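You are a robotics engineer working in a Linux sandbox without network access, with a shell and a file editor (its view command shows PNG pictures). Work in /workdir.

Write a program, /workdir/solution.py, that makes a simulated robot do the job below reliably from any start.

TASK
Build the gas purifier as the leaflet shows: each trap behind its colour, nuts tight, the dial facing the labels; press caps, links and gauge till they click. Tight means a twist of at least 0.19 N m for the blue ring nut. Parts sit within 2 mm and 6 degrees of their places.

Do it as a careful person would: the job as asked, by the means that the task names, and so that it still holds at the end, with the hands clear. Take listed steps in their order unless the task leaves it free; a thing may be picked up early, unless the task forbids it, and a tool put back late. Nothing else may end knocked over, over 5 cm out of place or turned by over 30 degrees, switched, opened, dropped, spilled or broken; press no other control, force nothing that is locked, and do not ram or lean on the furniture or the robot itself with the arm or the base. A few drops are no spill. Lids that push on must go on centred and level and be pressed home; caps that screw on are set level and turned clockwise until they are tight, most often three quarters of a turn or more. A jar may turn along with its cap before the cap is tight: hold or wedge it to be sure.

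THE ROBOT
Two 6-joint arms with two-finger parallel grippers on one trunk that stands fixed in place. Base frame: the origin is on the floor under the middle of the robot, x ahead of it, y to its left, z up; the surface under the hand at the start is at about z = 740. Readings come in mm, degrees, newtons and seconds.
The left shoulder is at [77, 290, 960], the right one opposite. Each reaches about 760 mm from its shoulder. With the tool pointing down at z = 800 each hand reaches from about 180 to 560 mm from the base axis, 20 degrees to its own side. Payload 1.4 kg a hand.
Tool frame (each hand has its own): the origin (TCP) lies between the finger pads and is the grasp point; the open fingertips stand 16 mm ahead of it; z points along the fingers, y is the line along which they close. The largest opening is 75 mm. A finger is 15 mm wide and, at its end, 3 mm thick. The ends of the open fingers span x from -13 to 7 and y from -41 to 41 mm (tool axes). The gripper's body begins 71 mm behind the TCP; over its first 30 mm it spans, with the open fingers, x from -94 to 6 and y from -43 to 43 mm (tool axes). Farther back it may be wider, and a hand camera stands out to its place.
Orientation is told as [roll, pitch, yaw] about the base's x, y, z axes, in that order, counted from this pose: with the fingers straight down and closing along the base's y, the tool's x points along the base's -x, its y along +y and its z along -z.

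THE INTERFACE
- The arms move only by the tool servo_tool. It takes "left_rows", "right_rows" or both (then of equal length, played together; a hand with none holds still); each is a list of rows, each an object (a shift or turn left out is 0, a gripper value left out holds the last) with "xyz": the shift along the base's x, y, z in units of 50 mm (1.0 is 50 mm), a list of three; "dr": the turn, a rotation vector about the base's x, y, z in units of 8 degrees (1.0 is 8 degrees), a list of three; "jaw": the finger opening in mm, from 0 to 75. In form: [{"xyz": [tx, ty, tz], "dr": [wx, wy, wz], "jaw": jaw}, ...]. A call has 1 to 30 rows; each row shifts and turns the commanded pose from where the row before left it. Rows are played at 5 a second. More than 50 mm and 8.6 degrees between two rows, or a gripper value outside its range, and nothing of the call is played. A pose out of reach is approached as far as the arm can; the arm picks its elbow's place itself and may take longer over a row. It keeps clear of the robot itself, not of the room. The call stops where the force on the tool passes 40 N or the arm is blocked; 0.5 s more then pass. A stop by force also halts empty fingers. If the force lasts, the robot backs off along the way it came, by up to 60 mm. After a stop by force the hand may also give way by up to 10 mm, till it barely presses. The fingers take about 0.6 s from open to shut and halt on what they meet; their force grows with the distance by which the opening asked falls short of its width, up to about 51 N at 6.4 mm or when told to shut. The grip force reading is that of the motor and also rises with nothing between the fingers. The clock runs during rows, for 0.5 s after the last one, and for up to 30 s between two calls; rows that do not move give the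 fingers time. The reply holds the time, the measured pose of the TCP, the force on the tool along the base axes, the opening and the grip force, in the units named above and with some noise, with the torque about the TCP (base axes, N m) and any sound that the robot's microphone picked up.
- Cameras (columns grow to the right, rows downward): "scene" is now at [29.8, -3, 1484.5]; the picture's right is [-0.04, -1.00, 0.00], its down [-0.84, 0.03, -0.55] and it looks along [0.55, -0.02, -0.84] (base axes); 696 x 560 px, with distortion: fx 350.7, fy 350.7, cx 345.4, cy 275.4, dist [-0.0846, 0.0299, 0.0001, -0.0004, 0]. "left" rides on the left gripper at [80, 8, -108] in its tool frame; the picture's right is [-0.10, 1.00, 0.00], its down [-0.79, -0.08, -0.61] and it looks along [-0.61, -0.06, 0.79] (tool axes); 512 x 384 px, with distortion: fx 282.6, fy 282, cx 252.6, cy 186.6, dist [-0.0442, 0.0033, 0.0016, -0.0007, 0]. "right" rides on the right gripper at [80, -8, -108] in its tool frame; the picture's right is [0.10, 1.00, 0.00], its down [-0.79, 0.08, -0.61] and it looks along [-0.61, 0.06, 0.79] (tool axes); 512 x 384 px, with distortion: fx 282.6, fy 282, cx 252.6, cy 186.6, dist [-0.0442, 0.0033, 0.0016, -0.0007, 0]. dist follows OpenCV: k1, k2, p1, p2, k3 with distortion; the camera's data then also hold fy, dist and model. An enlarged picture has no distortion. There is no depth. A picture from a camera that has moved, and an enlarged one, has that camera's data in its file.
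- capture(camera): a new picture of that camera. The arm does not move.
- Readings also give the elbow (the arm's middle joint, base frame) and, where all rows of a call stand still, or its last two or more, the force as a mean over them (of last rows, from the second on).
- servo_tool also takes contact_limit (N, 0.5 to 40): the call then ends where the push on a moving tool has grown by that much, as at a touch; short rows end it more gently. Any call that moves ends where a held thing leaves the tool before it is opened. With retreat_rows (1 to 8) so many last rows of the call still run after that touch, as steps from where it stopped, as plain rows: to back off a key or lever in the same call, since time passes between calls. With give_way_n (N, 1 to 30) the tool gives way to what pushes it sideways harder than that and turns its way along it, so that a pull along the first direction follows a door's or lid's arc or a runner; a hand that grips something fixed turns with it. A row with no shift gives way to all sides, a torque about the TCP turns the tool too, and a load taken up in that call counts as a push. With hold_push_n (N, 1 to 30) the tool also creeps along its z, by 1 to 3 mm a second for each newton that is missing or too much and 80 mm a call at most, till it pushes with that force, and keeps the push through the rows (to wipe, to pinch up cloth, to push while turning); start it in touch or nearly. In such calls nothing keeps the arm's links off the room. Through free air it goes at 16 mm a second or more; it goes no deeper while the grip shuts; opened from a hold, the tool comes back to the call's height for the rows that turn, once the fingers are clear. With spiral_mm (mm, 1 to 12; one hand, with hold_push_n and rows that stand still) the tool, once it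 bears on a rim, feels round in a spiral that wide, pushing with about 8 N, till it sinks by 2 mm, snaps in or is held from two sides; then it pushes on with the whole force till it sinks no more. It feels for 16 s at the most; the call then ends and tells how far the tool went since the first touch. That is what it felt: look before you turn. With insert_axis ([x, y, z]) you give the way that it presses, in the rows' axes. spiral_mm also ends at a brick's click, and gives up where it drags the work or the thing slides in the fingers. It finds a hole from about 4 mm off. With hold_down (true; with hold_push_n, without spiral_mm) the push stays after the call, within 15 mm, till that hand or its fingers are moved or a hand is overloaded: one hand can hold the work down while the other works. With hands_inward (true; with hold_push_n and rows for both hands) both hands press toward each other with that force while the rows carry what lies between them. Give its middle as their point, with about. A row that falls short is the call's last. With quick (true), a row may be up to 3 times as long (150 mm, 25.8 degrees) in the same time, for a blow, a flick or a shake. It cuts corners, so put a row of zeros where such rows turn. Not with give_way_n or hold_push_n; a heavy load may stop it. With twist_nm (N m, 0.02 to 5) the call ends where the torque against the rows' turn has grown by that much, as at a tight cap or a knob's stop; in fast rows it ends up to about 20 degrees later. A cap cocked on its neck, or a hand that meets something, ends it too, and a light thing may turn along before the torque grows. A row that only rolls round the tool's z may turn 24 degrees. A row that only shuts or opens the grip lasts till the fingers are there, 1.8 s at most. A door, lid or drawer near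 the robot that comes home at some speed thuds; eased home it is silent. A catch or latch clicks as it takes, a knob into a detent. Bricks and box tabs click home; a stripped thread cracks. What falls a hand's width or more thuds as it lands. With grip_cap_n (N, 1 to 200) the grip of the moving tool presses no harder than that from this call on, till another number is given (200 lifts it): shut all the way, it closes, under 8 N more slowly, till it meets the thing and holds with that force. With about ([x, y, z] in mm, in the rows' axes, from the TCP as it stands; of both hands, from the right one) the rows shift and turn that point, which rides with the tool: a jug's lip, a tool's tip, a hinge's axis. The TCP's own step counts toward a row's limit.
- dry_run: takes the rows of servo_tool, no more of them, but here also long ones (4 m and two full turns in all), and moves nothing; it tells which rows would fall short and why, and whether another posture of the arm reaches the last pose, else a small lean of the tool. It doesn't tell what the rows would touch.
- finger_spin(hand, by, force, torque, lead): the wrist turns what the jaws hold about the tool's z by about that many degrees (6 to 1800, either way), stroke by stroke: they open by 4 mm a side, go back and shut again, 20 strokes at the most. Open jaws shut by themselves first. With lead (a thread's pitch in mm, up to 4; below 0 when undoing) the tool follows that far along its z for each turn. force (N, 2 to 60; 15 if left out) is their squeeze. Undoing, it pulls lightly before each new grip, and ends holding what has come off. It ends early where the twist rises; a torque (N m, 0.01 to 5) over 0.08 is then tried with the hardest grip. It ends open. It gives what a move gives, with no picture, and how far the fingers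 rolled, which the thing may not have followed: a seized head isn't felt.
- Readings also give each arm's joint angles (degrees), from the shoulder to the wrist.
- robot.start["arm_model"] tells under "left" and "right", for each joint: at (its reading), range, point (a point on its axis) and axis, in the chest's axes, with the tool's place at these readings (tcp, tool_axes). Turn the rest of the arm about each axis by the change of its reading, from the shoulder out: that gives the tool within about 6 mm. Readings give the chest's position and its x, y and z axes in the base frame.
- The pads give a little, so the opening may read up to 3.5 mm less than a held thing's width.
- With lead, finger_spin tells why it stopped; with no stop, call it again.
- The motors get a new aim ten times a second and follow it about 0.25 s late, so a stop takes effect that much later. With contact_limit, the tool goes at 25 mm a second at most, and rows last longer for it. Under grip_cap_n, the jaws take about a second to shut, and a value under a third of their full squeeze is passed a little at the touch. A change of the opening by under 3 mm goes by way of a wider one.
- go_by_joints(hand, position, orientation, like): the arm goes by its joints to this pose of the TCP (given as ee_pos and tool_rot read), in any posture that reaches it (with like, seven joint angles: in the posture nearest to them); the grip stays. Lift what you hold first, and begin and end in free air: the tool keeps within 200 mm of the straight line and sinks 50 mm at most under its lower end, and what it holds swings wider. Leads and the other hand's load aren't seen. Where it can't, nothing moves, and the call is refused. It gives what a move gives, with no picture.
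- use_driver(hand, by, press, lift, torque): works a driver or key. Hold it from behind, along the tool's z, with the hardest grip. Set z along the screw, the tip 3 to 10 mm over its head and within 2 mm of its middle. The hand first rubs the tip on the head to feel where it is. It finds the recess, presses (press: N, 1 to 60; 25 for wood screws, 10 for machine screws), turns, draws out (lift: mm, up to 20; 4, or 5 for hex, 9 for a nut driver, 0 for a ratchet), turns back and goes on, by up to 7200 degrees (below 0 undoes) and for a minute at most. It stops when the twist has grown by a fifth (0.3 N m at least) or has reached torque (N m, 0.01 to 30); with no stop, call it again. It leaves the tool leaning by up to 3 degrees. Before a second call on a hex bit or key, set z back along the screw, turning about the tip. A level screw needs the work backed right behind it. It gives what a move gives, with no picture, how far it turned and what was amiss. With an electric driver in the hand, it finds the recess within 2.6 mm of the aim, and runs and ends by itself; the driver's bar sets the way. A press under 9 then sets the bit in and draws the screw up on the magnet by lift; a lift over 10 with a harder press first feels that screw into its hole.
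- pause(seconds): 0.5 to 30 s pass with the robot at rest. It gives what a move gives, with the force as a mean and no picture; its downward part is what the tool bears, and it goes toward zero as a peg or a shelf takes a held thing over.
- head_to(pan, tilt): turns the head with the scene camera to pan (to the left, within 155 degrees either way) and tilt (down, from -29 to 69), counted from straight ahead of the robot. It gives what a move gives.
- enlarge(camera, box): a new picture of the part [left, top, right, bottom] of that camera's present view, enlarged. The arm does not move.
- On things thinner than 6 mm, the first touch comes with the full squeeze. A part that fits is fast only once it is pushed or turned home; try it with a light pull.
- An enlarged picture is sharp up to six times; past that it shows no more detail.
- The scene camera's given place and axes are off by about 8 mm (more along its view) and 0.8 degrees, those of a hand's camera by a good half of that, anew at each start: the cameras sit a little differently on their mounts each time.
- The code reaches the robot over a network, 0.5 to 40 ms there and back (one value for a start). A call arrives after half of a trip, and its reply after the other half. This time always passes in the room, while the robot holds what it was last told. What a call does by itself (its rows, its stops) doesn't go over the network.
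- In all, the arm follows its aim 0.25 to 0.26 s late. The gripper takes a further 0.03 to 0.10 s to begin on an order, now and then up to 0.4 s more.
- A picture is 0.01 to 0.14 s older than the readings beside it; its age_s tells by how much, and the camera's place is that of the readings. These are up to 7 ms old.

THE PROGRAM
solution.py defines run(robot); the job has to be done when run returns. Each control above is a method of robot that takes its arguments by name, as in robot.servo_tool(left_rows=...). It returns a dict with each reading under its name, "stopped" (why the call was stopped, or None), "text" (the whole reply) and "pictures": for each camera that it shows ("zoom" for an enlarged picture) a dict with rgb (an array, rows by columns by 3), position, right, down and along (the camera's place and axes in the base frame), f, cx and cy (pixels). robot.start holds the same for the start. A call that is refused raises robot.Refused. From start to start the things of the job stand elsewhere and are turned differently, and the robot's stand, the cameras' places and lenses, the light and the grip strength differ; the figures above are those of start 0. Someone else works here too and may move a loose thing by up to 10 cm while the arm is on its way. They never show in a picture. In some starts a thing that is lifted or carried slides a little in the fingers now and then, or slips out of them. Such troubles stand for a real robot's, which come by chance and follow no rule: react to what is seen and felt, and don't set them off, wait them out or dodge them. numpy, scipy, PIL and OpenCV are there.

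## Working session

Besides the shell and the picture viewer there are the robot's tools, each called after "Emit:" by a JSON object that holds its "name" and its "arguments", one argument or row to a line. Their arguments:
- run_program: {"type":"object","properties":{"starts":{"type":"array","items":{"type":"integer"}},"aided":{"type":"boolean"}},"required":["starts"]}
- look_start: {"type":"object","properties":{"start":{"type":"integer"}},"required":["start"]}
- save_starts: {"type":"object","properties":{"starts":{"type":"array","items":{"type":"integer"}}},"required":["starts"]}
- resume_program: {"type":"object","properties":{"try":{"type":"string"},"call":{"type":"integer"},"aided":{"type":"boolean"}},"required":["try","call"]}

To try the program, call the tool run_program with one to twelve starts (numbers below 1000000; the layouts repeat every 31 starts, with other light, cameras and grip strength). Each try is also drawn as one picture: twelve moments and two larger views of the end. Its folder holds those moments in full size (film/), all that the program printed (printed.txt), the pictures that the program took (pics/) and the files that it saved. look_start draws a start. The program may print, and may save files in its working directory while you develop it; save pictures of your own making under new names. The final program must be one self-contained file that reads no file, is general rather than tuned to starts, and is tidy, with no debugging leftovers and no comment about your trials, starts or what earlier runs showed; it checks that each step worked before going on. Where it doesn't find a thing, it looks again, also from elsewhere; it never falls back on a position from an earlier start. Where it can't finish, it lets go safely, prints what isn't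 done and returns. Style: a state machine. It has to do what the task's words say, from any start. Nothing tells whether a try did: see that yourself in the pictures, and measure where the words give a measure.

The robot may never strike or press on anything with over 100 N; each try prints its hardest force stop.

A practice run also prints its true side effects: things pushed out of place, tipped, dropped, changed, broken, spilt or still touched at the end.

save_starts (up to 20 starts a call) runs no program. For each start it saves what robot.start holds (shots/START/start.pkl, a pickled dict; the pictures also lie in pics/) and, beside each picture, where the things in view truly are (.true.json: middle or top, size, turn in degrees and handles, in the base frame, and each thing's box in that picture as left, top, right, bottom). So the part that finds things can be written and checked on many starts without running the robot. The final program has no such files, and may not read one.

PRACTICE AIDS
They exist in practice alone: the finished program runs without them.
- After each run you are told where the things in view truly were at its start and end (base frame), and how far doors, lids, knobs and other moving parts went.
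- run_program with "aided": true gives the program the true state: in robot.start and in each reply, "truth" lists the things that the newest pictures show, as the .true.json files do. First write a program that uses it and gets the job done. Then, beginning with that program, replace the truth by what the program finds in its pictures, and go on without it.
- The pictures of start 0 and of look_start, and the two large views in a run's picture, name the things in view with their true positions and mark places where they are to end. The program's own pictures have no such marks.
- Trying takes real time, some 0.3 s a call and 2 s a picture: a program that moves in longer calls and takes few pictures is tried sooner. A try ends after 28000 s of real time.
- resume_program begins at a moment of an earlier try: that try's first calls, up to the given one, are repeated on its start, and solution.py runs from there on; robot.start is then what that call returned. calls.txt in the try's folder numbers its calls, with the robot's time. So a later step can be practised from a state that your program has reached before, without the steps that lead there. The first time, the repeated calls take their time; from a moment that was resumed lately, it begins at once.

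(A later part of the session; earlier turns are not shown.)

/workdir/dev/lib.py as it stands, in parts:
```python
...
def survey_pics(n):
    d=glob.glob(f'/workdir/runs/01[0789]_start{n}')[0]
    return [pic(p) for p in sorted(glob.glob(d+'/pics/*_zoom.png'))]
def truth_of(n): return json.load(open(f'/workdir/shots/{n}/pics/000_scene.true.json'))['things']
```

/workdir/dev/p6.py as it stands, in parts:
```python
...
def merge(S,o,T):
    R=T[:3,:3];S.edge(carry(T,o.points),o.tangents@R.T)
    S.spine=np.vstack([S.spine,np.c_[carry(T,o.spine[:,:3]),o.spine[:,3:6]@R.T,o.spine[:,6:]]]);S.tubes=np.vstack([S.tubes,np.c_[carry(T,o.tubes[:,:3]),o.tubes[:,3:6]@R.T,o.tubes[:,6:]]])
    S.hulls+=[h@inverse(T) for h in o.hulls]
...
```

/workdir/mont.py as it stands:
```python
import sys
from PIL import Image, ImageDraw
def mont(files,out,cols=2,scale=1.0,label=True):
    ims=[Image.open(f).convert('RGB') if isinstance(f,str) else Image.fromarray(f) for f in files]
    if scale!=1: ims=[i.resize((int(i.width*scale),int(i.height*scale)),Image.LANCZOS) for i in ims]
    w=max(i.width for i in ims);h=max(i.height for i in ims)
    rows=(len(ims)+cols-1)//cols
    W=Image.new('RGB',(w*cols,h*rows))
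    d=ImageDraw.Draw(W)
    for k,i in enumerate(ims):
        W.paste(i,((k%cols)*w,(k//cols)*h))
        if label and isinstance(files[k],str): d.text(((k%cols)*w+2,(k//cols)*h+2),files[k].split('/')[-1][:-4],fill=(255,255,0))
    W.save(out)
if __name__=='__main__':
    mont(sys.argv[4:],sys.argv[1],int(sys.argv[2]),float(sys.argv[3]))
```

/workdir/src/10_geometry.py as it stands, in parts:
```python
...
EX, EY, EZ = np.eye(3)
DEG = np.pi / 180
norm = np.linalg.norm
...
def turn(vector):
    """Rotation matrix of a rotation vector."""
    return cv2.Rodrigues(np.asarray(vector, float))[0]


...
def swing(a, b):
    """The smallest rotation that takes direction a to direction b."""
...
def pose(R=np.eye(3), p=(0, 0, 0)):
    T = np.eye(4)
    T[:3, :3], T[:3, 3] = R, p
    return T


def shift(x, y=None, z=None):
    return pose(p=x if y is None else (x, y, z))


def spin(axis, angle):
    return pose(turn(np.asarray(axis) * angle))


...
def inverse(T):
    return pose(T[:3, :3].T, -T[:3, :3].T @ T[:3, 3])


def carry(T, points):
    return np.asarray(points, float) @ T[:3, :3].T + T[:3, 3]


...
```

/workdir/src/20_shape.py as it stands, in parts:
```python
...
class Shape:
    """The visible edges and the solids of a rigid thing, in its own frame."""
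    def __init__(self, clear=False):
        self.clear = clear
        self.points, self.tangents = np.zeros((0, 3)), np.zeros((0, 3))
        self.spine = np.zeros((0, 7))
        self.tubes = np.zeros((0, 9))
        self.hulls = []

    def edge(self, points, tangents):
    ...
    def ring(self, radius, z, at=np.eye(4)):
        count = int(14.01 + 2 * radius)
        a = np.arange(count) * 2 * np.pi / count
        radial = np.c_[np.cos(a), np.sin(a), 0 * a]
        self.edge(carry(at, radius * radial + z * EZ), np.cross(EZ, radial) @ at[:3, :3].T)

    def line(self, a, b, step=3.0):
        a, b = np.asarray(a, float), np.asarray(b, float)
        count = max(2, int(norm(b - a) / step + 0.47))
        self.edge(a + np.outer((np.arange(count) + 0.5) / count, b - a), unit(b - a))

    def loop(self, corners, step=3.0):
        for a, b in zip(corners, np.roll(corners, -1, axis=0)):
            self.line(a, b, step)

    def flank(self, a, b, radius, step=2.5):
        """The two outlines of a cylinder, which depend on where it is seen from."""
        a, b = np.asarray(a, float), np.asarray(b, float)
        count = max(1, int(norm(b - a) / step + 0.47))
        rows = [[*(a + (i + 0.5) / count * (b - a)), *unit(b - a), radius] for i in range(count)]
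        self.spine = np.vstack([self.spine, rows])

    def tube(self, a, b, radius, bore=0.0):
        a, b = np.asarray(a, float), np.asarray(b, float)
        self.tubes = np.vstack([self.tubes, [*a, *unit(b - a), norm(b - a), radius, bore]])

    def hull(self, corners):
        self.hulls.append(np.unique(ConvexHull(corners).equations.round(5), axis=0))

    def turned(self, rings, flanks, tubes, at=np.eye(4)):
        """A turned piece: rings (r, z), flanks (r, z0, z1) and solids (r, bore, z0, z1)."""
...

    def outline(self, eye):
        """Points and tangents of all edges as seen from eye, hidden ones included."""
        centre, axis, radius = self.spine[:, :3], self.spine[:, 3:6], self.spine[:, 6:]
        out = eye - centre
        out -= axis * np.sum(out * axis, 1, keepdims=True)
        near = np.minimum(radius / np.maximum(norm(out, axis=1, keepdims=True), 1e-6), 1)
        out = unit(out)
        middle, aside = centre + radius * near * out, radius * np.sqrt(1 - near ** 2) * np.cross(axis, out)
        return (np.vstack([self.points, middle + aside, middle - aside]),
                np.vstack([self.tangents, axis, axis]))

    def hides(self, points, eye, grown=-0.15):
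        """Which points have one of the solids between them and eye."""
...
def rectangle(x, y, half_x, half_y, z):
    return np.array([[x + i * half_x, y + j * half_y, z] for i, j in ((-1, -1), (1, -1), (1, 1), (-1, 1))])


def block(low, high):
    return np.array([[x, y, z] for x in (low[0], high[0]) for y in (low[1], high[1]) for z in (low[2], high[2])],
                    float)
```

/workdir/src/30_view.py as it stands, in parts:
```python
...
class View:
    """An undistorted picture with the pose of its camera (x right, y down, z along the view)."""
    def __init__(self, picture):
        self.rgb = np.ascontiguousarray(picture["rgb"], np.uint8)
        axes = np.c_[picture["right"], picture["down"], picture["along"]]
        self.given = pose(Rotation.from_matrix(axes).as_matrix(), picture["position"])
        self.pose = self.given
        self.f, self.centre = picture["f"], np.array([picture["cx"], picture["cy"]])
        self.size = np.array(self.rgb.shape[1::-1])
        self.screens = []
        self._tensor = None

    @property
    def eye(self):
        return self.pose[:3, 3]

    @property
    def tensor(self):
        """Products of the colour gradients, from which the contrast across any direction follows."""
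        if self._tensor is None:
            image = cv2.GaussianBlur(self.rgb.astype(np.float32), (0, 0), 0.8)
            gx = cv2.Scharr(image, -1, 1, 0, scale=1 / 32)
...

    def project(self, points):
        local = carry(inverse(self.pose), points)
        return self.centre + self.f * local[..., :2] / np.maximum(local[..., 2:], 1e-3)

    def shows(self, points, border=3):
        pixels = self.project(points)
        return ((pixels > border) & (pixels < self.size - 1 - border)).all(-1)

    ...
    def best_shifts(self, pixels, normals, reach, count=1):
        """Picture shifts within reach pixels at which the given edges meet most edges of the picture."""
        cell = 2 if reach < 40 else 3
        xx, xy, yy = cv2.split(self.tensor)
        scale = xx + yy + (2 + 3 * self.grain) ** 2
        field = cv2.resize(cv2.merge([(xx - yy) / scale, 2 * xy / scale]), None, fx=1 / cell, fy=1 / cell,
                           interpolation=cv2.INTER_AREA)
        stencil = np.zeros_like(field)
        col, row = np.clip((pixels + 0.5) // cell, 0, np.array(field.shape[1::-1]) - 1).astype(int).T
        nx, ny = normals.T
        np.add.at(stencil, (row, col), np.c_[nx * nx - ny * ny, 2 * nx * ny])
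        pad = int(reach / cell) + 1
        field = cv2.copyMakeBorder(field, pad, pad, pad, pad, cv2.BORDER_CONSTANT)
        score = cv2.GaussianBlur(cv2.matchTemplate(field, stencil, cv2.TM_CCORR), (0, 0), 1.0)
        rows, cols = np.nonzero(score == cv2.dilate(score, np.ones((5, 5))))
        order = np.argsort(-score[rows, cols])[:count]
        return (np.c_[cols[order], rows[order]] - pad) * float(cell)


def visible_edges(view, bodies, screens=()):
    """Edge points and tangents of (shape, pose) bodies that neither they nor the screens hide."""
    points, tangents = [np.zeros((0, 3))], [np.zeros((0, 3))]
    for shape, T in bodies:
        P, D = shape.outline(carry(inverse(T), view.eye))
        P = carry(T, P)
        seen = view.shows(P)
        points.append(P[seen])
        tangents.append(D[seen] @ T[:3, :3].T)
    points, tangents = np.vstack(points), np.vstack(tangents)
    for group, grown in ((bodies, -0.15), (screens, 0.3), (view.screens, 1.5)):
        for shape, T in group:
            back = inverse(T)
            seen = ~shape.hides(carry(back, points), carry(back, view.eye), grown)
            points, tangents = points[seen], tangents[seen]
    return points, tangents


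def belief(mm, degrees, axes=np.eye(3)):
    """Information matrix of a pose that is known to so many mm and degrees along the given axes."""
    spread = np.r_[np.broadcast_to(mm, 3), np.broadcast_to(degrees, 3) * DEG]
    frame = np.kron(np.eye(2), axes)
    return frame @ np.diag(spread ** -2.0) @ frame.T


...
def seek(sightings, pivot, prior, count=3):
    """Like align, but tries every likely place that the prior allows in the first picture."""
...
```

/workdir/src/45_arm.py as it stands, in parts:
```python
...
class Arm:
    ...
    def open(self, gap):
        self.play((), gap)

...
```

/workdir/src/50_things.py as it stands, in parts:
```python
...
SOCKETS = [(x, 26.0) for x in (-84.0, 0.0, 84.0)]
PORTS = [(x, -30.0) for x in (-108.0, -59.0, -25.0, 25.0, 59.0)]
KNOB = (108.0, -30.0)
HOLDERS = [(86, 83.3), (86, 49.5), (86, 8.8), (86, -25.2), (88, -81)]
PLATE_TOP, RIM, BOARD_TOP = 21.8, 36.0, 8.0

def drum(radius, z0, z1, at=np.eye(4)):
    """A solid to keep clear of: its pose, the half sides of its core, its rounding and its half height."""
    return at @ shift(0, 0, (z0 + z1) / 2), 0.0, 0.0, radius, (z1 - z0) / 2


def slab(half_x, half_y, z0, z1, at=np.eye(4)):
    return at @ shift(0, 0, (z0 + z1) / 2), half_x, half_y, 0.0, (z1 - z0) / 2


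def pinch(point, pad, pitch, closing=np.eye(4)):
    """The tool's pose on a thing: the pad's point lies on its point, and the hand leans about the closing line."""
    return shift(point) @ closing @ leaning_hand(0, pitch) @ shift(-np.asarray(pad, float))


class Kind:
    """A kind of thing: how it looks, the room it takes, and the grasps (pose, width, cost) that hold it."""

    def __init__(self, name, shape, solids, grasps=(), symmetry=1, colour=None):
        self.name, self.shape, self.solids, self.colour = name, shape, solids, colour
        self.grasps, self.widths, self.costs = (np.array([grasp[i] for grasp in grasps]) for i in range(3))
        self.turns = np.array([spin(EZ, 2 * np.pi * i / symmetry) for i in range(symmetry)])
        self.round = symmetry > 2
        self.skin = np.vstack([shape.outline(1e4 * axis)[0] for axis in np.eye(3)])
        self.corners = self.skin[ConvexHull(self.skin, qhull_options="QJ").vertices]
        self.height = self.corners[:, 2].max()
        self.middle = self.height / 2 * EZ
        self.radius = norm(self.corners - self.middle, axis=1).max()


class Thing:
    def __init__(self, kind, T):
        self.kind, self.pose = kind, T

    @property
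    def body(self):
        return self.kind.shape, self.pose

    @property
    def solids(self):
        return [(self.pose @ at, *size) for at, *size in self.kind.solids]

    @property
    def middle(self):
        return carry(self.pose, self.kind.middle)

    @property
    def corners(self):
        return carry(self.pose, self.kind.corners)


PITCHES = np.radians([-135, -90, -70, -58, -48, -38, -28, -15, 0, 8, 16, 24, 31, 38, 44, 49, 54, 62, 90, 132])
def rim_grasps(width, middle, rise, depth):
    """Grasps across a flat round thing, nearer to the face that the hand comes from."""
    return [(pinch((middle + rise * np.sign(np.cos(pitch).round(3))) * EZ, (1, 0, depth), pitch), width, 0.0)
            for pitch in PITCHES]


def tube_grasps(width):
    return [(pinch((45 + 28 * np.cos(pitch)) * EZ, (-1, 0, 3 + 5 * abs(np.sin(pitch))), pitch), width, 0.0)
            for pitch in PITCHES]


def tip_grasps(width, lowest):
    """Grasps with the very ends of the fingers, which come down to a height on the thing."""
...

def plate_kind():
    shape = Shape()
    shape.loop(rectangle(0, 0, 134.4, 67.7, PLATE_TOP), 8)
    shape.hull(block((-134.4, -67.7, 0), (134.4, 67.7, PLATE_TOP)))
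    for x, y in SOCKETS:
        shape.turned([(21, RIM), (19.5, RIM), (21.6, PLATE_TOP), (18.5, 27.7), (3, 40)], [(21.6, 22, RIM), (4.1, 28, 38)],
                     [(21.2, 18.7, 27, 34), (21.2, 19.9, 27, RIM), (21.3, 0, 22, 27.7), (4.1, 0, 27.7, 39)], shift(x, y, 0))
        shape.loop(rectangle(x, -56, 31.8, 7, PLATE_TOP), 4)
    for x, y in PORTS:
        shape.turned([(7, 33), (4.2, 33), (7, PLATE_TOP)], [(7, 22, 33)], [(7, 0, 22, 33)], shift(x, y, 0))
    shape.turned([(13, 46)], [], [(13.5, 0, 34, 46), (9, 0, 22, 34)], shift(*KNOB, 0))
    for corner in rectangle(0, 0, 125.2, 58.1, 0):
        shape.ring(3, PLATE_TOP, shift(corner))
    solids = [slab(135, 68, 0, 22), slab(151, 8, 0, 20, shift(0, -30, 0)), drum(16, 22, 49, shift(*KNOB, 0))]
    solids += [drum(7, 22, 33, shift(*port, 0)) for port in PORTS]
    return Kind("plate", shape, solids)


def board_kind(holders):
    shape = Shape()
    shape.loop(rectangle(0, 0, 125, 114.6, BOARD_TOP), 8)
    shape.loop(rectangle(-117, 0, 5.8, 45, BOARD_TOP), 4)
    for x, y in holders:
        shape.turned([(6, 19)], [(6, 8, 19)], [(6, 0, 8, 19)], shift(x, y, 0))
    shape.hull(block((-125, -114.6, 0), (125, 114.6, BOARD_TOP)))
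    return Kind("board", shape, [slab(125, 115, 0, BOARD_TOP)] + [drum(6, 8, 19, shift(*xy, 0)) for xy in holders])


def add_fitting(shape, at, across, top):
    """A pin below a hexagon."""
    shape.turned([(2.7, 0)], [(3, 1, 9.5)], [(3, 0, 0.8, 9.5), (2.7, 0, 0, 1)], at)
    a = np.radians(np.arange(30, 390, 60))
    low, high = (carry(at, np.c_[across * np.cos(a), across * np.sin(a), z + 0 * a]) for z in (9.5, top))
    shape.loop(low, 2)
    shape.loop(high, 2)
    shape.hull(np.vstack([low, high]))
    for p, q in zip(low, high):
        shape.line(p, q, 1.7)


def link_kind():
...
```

```bash
cd /workdir
python3 - <<'EOF'
p='src/50_things.py';s=open(p).read()
a=s.index('class Kind:');b=s.index('class Thing:')
s=s[:a]+'''class Kind:
    """A kind of thing: how it looks and may rest, the room it takes, and its grasps (pose, width, cost)."""

    def __init__(self, name, colour, shape, solids, grasps=(), symmetry=36, rests=()):
        self.name, self.colour, self.shape, self.solids = name, colour, shape, solids
        self.grasps, self.widths, self.costs = (np.array([grasp[i] for grasp in grasps]) for i in range(3))
        self.turns = np.array([spin(EZ, 2 * np.pi * i / symmetry) for i in range(symmetry)])
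        self.round = symmetry > 2
        self.rests = [np.eye(4)] + [spin(axis, angle * DEG) for axis, angle in rests]
        skin = np.vstack([shape.outline(1e4 * axis)[0] for axis in np.eye(3)])
        self.corners = skin[ConvexHull(skin, qhull_options="QJ").vertices]
        self.middle = self.corners[:, 2].max() / 2 * EZ
        self.radius = norm(self.corners - self.middle, axis=1).max()

    def postures(self, step):
        """The ways it may rest on a level floor, turned in steps of about so many mm at its ends."""
        found = []
        for rest in self.rests:
            span = 2 * np.pi / (len(self.turns) if abs(rest[2, 2]) > 0.99 else 1)
            count = 1 if span < 1 else int(span * self.radius / step) + 1
            found += [spin(EZ, span * i / count) @ rest for i in range(count)]
        return found


'''+s[b:]
a=s.index('def plate_kind')
s=s[:a]+'''def plate_kind():
    shape = Shape()
    shape.loop(rectangle(0, 0, 133.5, 66.6, PLATE_TOP), 8)
    shape.hull(block((-133.5, -66.6, 0), (133.5, 66.6, PLATE_TOP)))
    for x, y in SOCKETS:
        shape.turned([(21.65, RIM), (18.85, RIM), (21.65, PLATE_TOP), (18.8, 27.8), (3.4, 37.8)],
                     [(21.65, PLATE_TOP, RIM), (4, 28, 37)],
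                     [(21.55, 18.9, 27, RIM), (21.55, 0, PLATE_TOP, 27.8), (4, 0, 27.8, 37)], shift(x, y, 0))
        shape.loop(rectangle(x, -56, 32, 6.9, PLATE_TOP), 4)
    for x, y in PORTS:
        shape.turned([(7.1, 32), (4.4, 32), (7.1, PLATE_TOP)], [(7.1, PLATE_TOP, 32)], [(7.1, 0, PLATE_TOP, 32)],
                     shift(x, y, 0))
    shape.turned([(13, 44.4)], [], [(13.5, 0, 32, 43.9), (9, 0, PLATE_TOP, 32)], shift(*KNOB, 0))
    shape.paint("red", [(8, 44.4)], shift(*KNOB, 0))
    for corner in rectangle(0, 0, 124.9, 58, 0):
        shape.ring(3, PLATE_TOP, shift(corner))
    solids = [slab(135, 68, 0, PLATE_TOP), slab(151, 9, 0, 19, shift(0, -30, 0)), drum(17, 20, 49, shift(*KNOB, 0))]
    return Kind("plate", "red", shape, solids + [drum(7, 20, 32, shift(*port, 0)) for port in PORTS], symmetry=1)


def board_kind(posts, radius, top):
    shape = Shape()
    shape.loop(rectangle(0, 0, 125, 114.6, BOARD_TOP), 8)
    shape.loop(rectangle(-117, 0, 5.8, 45, BOARD_TOP), 4)
    shape.hull(block((-125, -114.6, 0), (125, 114.6, BOARD_TOP)))
    for x, y in posts:
        shape.turned([(radius, top)], [(radius, BOARD_TOP, top)], [(radius, 0, BOARD_TOP, top)], shift(x, y, 0))
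    solids = [slab(125, 115, 0, BOARD_TOP)] + [drum(radius, BOARD_TOP, top, shift(x, y, 0)) for x, y in posts]
    return Kind("board", "grey", shape, solids, symmetry=1)


def add_fitting(shape, at, across, top):
    """A pin below a hexagon."""
    shape.turned([(2.7, 0)], [(3, 1, 10)], [(3, 0, 0.8, 10), (2.7, 0, 0, 1)], at)
    a = np.radians(np.arange(30, 390, 60))
    low, high = (carry(at, np.c_[across * np.cos(a), across * np.sin(a), z + 0 * a]) for z in (10, top))
    shape.loop(low, 2)
    shape.loop(high, 2)
    shape.hull(np.vstack([low, high]))
    for p, q in zip(low, high):
        shape.line(p, q, 1.7)


def link_kind():
    shape = Shape()
    a = np.radians(np.arange(0, 91, 15))
    for side in (-1, 1):
        add_fitting(shape, shift(17 * side, 0, 0), 6.45, 20.8)
        way = np.vstack([(17, 0, 20.8), np.c_[8 + 9 * np.cos(a), 0 * a, 28 + 9 * np.sin(a)], (0, 0, 37)]) * (side, 1, 1)
        for p, q in zip(way, way[1:]):
            shape.flank(p, q, 3.07, 1.2)
            shape.tube(p, q, 2.95)
            shape.paint("copper", [(3, 0)], pose(swing(EZ, q - p), (p + q) / 2))
    grasps = [(pinch((0, 0, 18), (1 + 3.5 * np.sin(2 * pitch), 0, 12), pitch, spin(EZ, np.pi / 2)), 45, 0.3)
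              for pitch in PITCHES]
    grasps += [(pinch((0, 0, 37), (0.5, 0, 11), pitch, spin(EX, lean)), 6, 0.3 * pitch ** 2 + lean ** 2)
               for pitch in np.radians([-30, -15, 0, 15, 30, 45]) for lean in np.radians([-45, -30, -15, 0, 15, 30, 45])]
    return Kind("link", "copper", shape, [slab(22.6, 6.4, 0, 21), slab(20, 3, 21, 40)], grasps, 2, [(EX, 95)])


def gauge_kind():
    shape = Shape()
    add_fitting(shape, np.eye(4), 7.45, 23)
    case = shift(0, 0, 42) @ spin(EX, np.pi / 2)
    shape.turned([(18.45, -10.9), (20, 8), (20, 12), (17.9, 12)], [(19.8, -9.4, 8)],
                 [(18.45, 0, -10.9, 8), (19.8, 0, -9.4, 12)], case)
    shape.paint("black", [(12, -10.9), (19.8, -4)], case).paint("light", [(9, 12), (13, 12)], case)
    shape.paint("copper", [(7.4, 14), (3, 6)])
    grasps = [(pinch((0, 0, 42 + rise * np.cos(pitch)), (0, 0, 9), pitch, spin(EZ, closing + half)), width, 0.0)
              for closing, width, rise in ((0, 23, 6), (np.pi / 2, 40, 0)) for half in (0, np.pi) for pitch in PITCHES]
    return Kind("gauge", "black", shape, [drum(7.4, 0, 24), drum(20, -11, 12, case)], grasps, 1,
                [(EX, 90), (EX, -90), (EY, 66), (EY, -66)])


def trap_kind(colour):
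    shape = Shape().turned([(18, 0), (18, 3), (15, 3), (14.75, 7.3), (14.95, 82.1), (14.95, 87.9), (13, 90)],
                           [(14.7, 8, 82), (14.95, 82, 88)],
                           [(18, 0, 0, 3), (14.7, 0, 0, 88), (14.95, 0, 82.1, 87.9), (13, 0, 80, 90)])
    shape.paint(colour, [(14.7, z) for z in (20, 35, 50, 65)]).paint("light", [(8, 90)])
    return Kind(f"{colour} trap", colour, shape, [drum(18, 0, 3), drum(15, 0, 90)], tube_grasps(30),
                rests=[(EY, 92), (EY, 180)])


def sleeve_kind():
    shape = Shape(clear=True).turned([(20.35, 0.1), (20.35, 2.4), (17.4, 89.8), (15.55, 89.8), (15.55, 0)],
                                     [(17.66, 4, 90)], [])
    return Kind("sleeve", "clear", shape, [drum(20.5, 0, 3), drum(18, 0, 90)], tube_grasps(36),
                rests=[(EY, 92), (EY, 180)])


def seal_kind():
    shape = Shape().turned([(17.3, 5), (4.8, 5), (18, 0.4)], [(18, 0.5, 4.5)], [(18, 4.8, 0, 4.7)])
    return Kind("seal", "red", shape.paint("red", [(9, 5), (14, 5)]), [drum(18, 0, 5)], tip_grasps(36, -0.3))


def nut_kind():
    shape = Shape().turned([(28.2, 0.5), (28.2, 16.4), (27.05, 18), (18.5, 18), (18.5, 14), (22.5, 0)], [(28.25, 1, 16)],
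                           [(28.1, 22.5, 0, 16.4), (27, 18.5, 14, 18)])
    return Kind("nut", "blue", shape.paint("blue", [(23, 18), (25.5, 0), (28.1, 9)]), [drum(28.3, 0, 18)],
                rim_grasps(56, 9, 3, 11), rests=[(EY, 90), (EY, 180)])


def cap_kind():
    shape = Shape().turned([(21.4, 0.2), (21.4, 11.4), (20, 13), (18.2, 0)], [(21.33, 1, 11)],
                           [(21.4, 18.2, 0, 11.4), (20, 0, 9, 13)])
    return Kind("cap", "black", shape.paint("black", [(8, 13), (16, 13), (21.4, 6), (8, 9)]), [drum(21.5, 0, 13)],
                rim_grasps(43, 6.5, 1.5, 12), rests=[(EY, 90), (EY, 180)])


PLATE, SEAL, SLEEVE, NUT, CAP = plate_kind(), seal_kind(), sleeve_kind(), nut_kind(), cap_kind()
LINK, GAUGE = link_kind(), gauge_kind()
TRAPS = [trap_kind(colour) for colour in ("orange", "green", "black")]
BOARDS = board_kind([(-72, y) for y in (-76, 0, 76)], 10, 15), board_kind(HOLDERS, 6, 19)
SOCKET = Kind("socket", "grey", Shape().turned([(21.6, 20), (21.6, RIM)], [], []), [drum(21.6, 20, RIM)],
              tip_grasps(43, 24))
'''
s=s.replace("21.8, 36.0, 8.0","20.0, 35.0, 8.0")
s=s.replace("(1, 0, depth), pitch), width, 0.0)\n            for pitch in PITCHES]","(1 + 3 * np.sin(2 * pitch), 0, depth),\n                   pitch), width, 0.0) for pitch in PITCHES]")
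open(p,'w').write(s)
p='src/20_shape.py';s=open(p).read()
s=s.replace("        self.hulls = []\n","        self.hulls, self.paints = [], []\n")
s=s.replace("    def outline(self",'''    def paint(self, colour, rings, at=np.eye(4)):
        """Notes the colour of the surface along rings (r, z)."""
        a = np.arange(12) * np.pi / 6
        self.paints.append((colour, carry(at, np.vstack([np.c_[r * np.cos(a), r * np.sin(a), z + 0 * a] for r, z in rings]))))
        return self

    def outline(self''')
open(p,'w').write(s)
EOF
cd dev; cat > s2.py <<'EOF'
from lib import *
import collections
c=collections.Counter()
for n in range(31):
    t=truth_of(n);sx=min(x['centre'][0] for x in t if 'seal' in x['name'])
    for x in t[1:]: c[x['name'].split()[-1],x['foot_top_z'][0],x['tilt']]+=1
print(sorted(c.items()))
ims=[]
for n in range(0,31,2):
    v=View(survey_pics(n)[0]);g=np.stack(np.meshgrid(np.arange(1250,100,-4.),np.arange(750,-750,-4.),[740.],indexing='ij'),-1)[:,:,0]
    ims.append(cv2.remap(v.rgb,v.project(g).astype(np.float32),None,cv2.INTER_LINEAR))
mont(ims,'../pics/a.png',4,1)
EOF
python3 s2.py | sed "s/[(),']//g;s/\.0//g"
```

```text
[cap 738 12 2 cap 738 13 1 cap 738 14 1 cap 739 12 2 cap 739 13 2 cap 739 14 3 cap 739 19 1 cap 740 0 65 cap 740 12 1 cap 747 8 1 cap 748 0 13 disc 755 0 93 link 740 0 1 nut 738 9 1 nut 748 0 92 sleeve 729 92 6 sleeve 733 92 1 sleeve 734 92 1 sleeve 740 0 65 sleeve 748 0 20 trap 729 92 1 trap 733 93 1 trap 735 69 1 trap 735 73 1 trap 740 0 10 trap 748 0 79]
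```

View /workdir/pics/a.png

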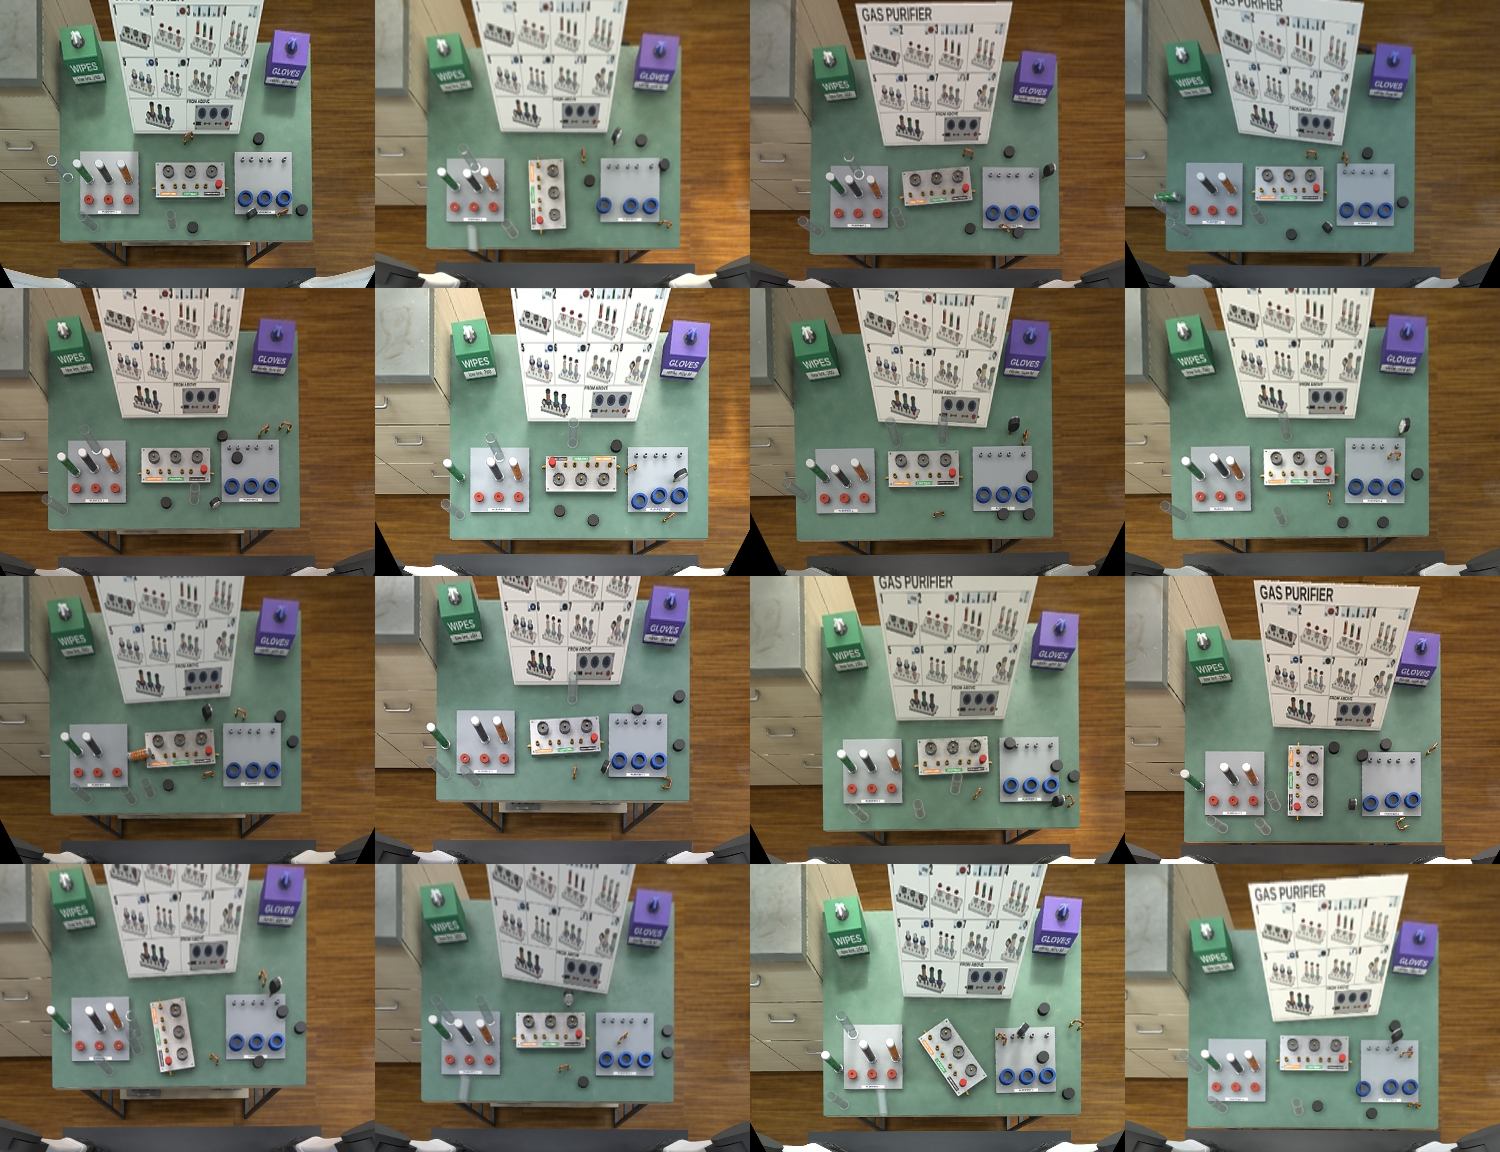

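```bash
cd /workdir; python3 - <<'EOF'
p='src/30_view.py';s=open(p).read()
s=s.replace("        self.screens = []\n        self._tensor = None\n","        self.screens = []\n")
a=s.index("    @property\n    def tensor");b=s.index("    def project(")
s=s[:a]+'''    @cached_property
    def tensor(self):
        """Products of the colour gradients, from which the contrast across any direction follows."""
        image = cv2.GaussianBlur(self.rgb.astype(np.float32), (0, 0), 0.8)
        gx = cv2.Scharr(image, -1, 1, 0, scale=1 / 32)
        gy = cv2.Scharr(image, -1, 0, 1, scale=1 / 32)
        total = np.ones((1, 3), np.float32)
        return cv2.merge([cv2.transform(a * b, total) for a, b in ((gx, gx), (gx, gy), (gy, gy))])

    @cached_property
    def grain(self):
        return float(np.sqrt(np.percentile(self.tensor[::4, ::4, 0] + self.tensor[::4, ::4, 2], 40)))

    @cached_property
    def field(self):
        """The direction of the edges, as the cosine and sine of twice its angle, at half the picture's size."""
        xx, xy, yy = cv2.split(self.tensor)
        scale = xx + yy + (1.5 + 2.5 * self.grain) ** 2
        field = cv2.resize(cv2.merge([(xx - yy) / scale, 2 * xy / scale]), None, fx=0.5, fy=0.5,
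                           interpolation=cv2.INTER_AREA)
        return cv2.GaussianBlur(field, (0, 0), 0.9)

'''+s[b:]
a=s.index("        cell = 2 if");b=s.index("def visible_edges")
s=s[:a]+'''        cells = np.clip((pixels + 0.5) // 2, 0, np.array(self.field.shape[1::-1]) - 1).astype(int)
        (left, top), (width, height), pad = cells.min(0), np.ptp(cells, axis=0) + 1, int(reach / 2) + 1
        stencil = np.zeros((height, width, 2), np.float32)
        np.add.at(stencil, (cells[:, 1] - top, cells[:, 0] - left), doubled(normals))
        field = cv2.copyMakeBorder(self.field, pad, pad, pad, pad, cv2.BORDER_CONSTANT)
        score = cv2.matchTemplate(field[top:top + height + 2 * pad, left:left + width + 2 * pad], stencil, cv2.TM_CCORR)
        rows, cols = np.nonzero(score == cv2.dilate(score, np.ones((5, 5))))
        order = np.argsort(-score[rows, cols])[:count]
        return (np.c_[cols[order], rows[order]] - pad) * 2.0

    def votes(self, points, tangents, shifts):
        """How well edges agree with the picture under each of many small shifts in space."""
        pixels, normals = self.normals(points, tangents)
        rates = self.project(points + np.eye(3)[:, None]) - pixels
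        spots = ((pixels + np.tensordot(shifts, rates, 1) - 0.5) / 2).astype(np.float32)
        return cv2.remap(self.field, spots, None, cv2.INTER_LINEAR).reshape(len(shifts), -1) @ doubled(normals).ravel()


def doubled(normals):
    nx, ny = normals.T
    return np.c_[nx * nx - ny * ny, 2 * nx * ny].astype(np.float32) / len(normals)


'''+s[b:]
open(p,'w').write(s)
p='src/10_geometry.py';s=open(p).read();open(p,'w').write("from functools import cached_property\n\n"+s)
EOF
cd dev; cat >> lib.py <<'EOF'
def stitched(n,f=1300):
    vs=[View(p) for p in survey_pics(n)];w=vs[0];k=f/w.f;R=w.pose[:3,:3]
    K=np.array([[f,0,(w.centre[0]-58)*k],[0,f,(w.centre[1]-105)*k],[0,0,1]]);size=(int(580*k),int(300*k));out=np.zeros((size[1],size[0],3),np.uint8)
    for v in vs:
        H=K@R.T@v.pose[:3,:3]@np.linalg.inv([[v.f,0,v.centre[0]],[0,v.f,v.centre[1]],[0,0,1]])
        cv2.warpPerspective(v.rgb,H,size,out,cv2.INTER_CUBIC,cv2.BORDER_TRANSPARENT)
    return w,View(dict(rgb=out,f=f,cx=K[0,2],cy=K[1,2],position=w.eye,right=R[:,0],down=R[:,1],along=R[:,2]))
def kind_of(name): return PLATE if 'plate' in name else next((k for k in(CAP,SEAL,SLEEVE,NUT,LINK,GAUGE,*TRAPS) if all(w in name for w in k.name.split())),None)
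EOF
cat > s3.py <<'EOF'
from lib import *
import collections
D=collections.defaultdict(list)
for n in range(31):
    w,v=stitched(n);ts=[Thing(kind_of(t['name']),pose(turn(EZ*t['yaw']*DEG),t['centre'][:2]+[t['foot_top_z'][0]])) for t in truth_of(n) if t['tilt']==0]
    f=seek([(v,*visible_edges(v,[t.body for t in ts if t.kind is not SLEEVE]))],v.eye,belief(10,1));v.pose=inverse(f.motion)@v.pose
    hsv=cv2.cvtColor(cv2.GaussianBlur(v.rgb,(0,0),1).astype(np.float32)/255,cv2.COLOR_RGB2HSV);h,s,l=cv2.split(hsv[::4,::4]);m=(h>110)&(h<180)&(s>.1)&(s<.42);ref=np.median(l[m])
    def add(name,x):
        x=x*(1,1,1/ref);x[:,0]=(x[:,0]+60)%360-60;D[name].append(np.percentile(x,[20,50,80],axis=0))
    add('table',hsv[::4,::4][m])
    def at(P): c,r=v.project(P).round().astype(int).T;return hsv[r,c]
    sp=np.mean([t.middle for t in ts if t.kind is SEAL],0);add('board',at(np.random.rand(300,3)*(240,220,0)+(sp[0]-50,sp[1]-110,748)))
    for t in ts:
        for col,P in t.kind.shape.paints:
            P=carry(t.pose,P[~t.kind.shape.hides(P,carry(inverse(t.pose),v.eye))]);P=P[v.shows(P)]
            if len(P): add(t.kind.name+' '+col,at(P))
    D['grain'].append(np.full((3,3),(v.grain,f.score,ref)))
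    if n==9:
        for t in Thing(LINK,shift(371,-82,740)@spin(EZ,-164*DEG)),Thing(LINK,shift(628,-164,740)@spin(EZ,-115*DEG)),Thing(GAUGE,shift(337,-293,740)@spin(EZ,-168*DEG)):
            for col in {c for c,_ in t.kind.shape.paints}:
                P=np.vstack([p for c,p in t.kind.shape.paints if c==col]);P=carry(t.pose,P[~t.kind.shape.hides(P,carry(inverse(t.pose),v.eye))])
                if len(P): add(t.kind.name+' '+col,at(P))
for k,x in D.items():
    x=np.array(x);print(f'{k:20}',*[f'{"hsv"[c]} {x[:,0,c].min():.2f} [{x[:,1,c].min():.2f} {np.median(x[:,1,c]):.2f} {x[:,1,c].max():.2f}] {x[:,2,c].max():.2f} ' for c in range(3)])
EOF
python3 s3.py 2>&1 | tail -22
```

```text
table                h 114.55 [122.61 148.89 168.33] 169.71  s 0.16 [0.18 0.21 0.29] 0.30  v 0.87 [1.00 1.00 1.00] 1.27 
board                h 0.00 [60.00 201.82 220.00] 240.00  s 0.01 [0.01 0.07 0.18] 0.20  v 1.00 [1.23 1.30 1.46] 1.58 
plate red            h 1.07 [1.08 3.02 4.60] 4.90  s 0.62 [0.62 0.68 0.73] 0.73  v 1.43 [1.44 1.55 1.66] 1.67 
seal red             h 5.66 [5.94 7.64 9.23] 9.52  s 0.57 [0.57 0.64 0.69] 0.70  v 1.17 [1.23 1.36 1.58] 1.59 
orange trap orange   h -2.84 [17.95 20.90 28.05] 40.46  s 0.03 [0.34 0.44 0.60] 0.72  v 0.78 [0.86 0.98 1.12] 1.27 
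orange trap light    h -54.00 [-30.00 38.00 215.60] 218.57  s 0.00 [0.00 0.03 0.10] 0.10  v 1.53 [1.53 1.87 2.16] 2.16 
green trap green     h 127.13 [129.68 140.38 158.39] 184.43  s 0.10 [0.26 0.37 0.47] 0.60  v 0.56 [0.63 0.68 0.80] 1.08 
green trap light     h -22.50 [-21.25 56.25 255.00] 259.00  s 0.00 [0.00 0.02 0.12] 0.12  v 1.53 [1.53 1.85 2.16] 2.16 
black trap black     h -60.00 [60.00 206.25 240.00] 240.00  s 0.01 [0.02 0.07 0.20] 0.21  v 0.37 [0.46 0.57 0.74] 1.17 
black trap light     h -60.00 [-30.00 33.00 217.50] 217.50  s 0.00 [0.00 0.03 0.12] 0.12  v 1.53 [1.53 1.88 2.16] 2.16 
nut blue             h 216.39 [218.10 220.16 221.56] 222.55  s 0.51 [0.63 0.68 0.73] 0.73  v 0.52 [0.93 1.26 1.75] 1.79 
cap black            h -60.00 [0.00 180.00 252.00] 256.00  s 0.00 [0.01 0.05 0.18] 0.20  v 0.40 [0.42 0.55 0.87] 0.87 
grain                h 0.75 [0.75 0.90 1.02] 1.02  s 0.69 [0.69 0.73 0.76] 0.76  v 0.39 [0.39 0.49 0.65] 0.65 
link copper          h 21.60 [25.02 27.63 35.51] 82.42  s 0.18 [0.40 0.49 0.65] 0.72  v 0.55 [0.57 0.77 1.09] 1.36 
gauge light          h 184.29 [184.62 184.62 184.62] 186.27  s 0.09 [0.09 0.09 0.09] 0.10  v 1.03 [1.14 1.14 1.14] 1.24 
gauge black          h 137.14 [191.25 191.25 191.25] 210.00  s 0.03 [0.10 0.10 0.10] 0.13  v 0.39 [0.55 0.55 0.55] 0.60 
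```

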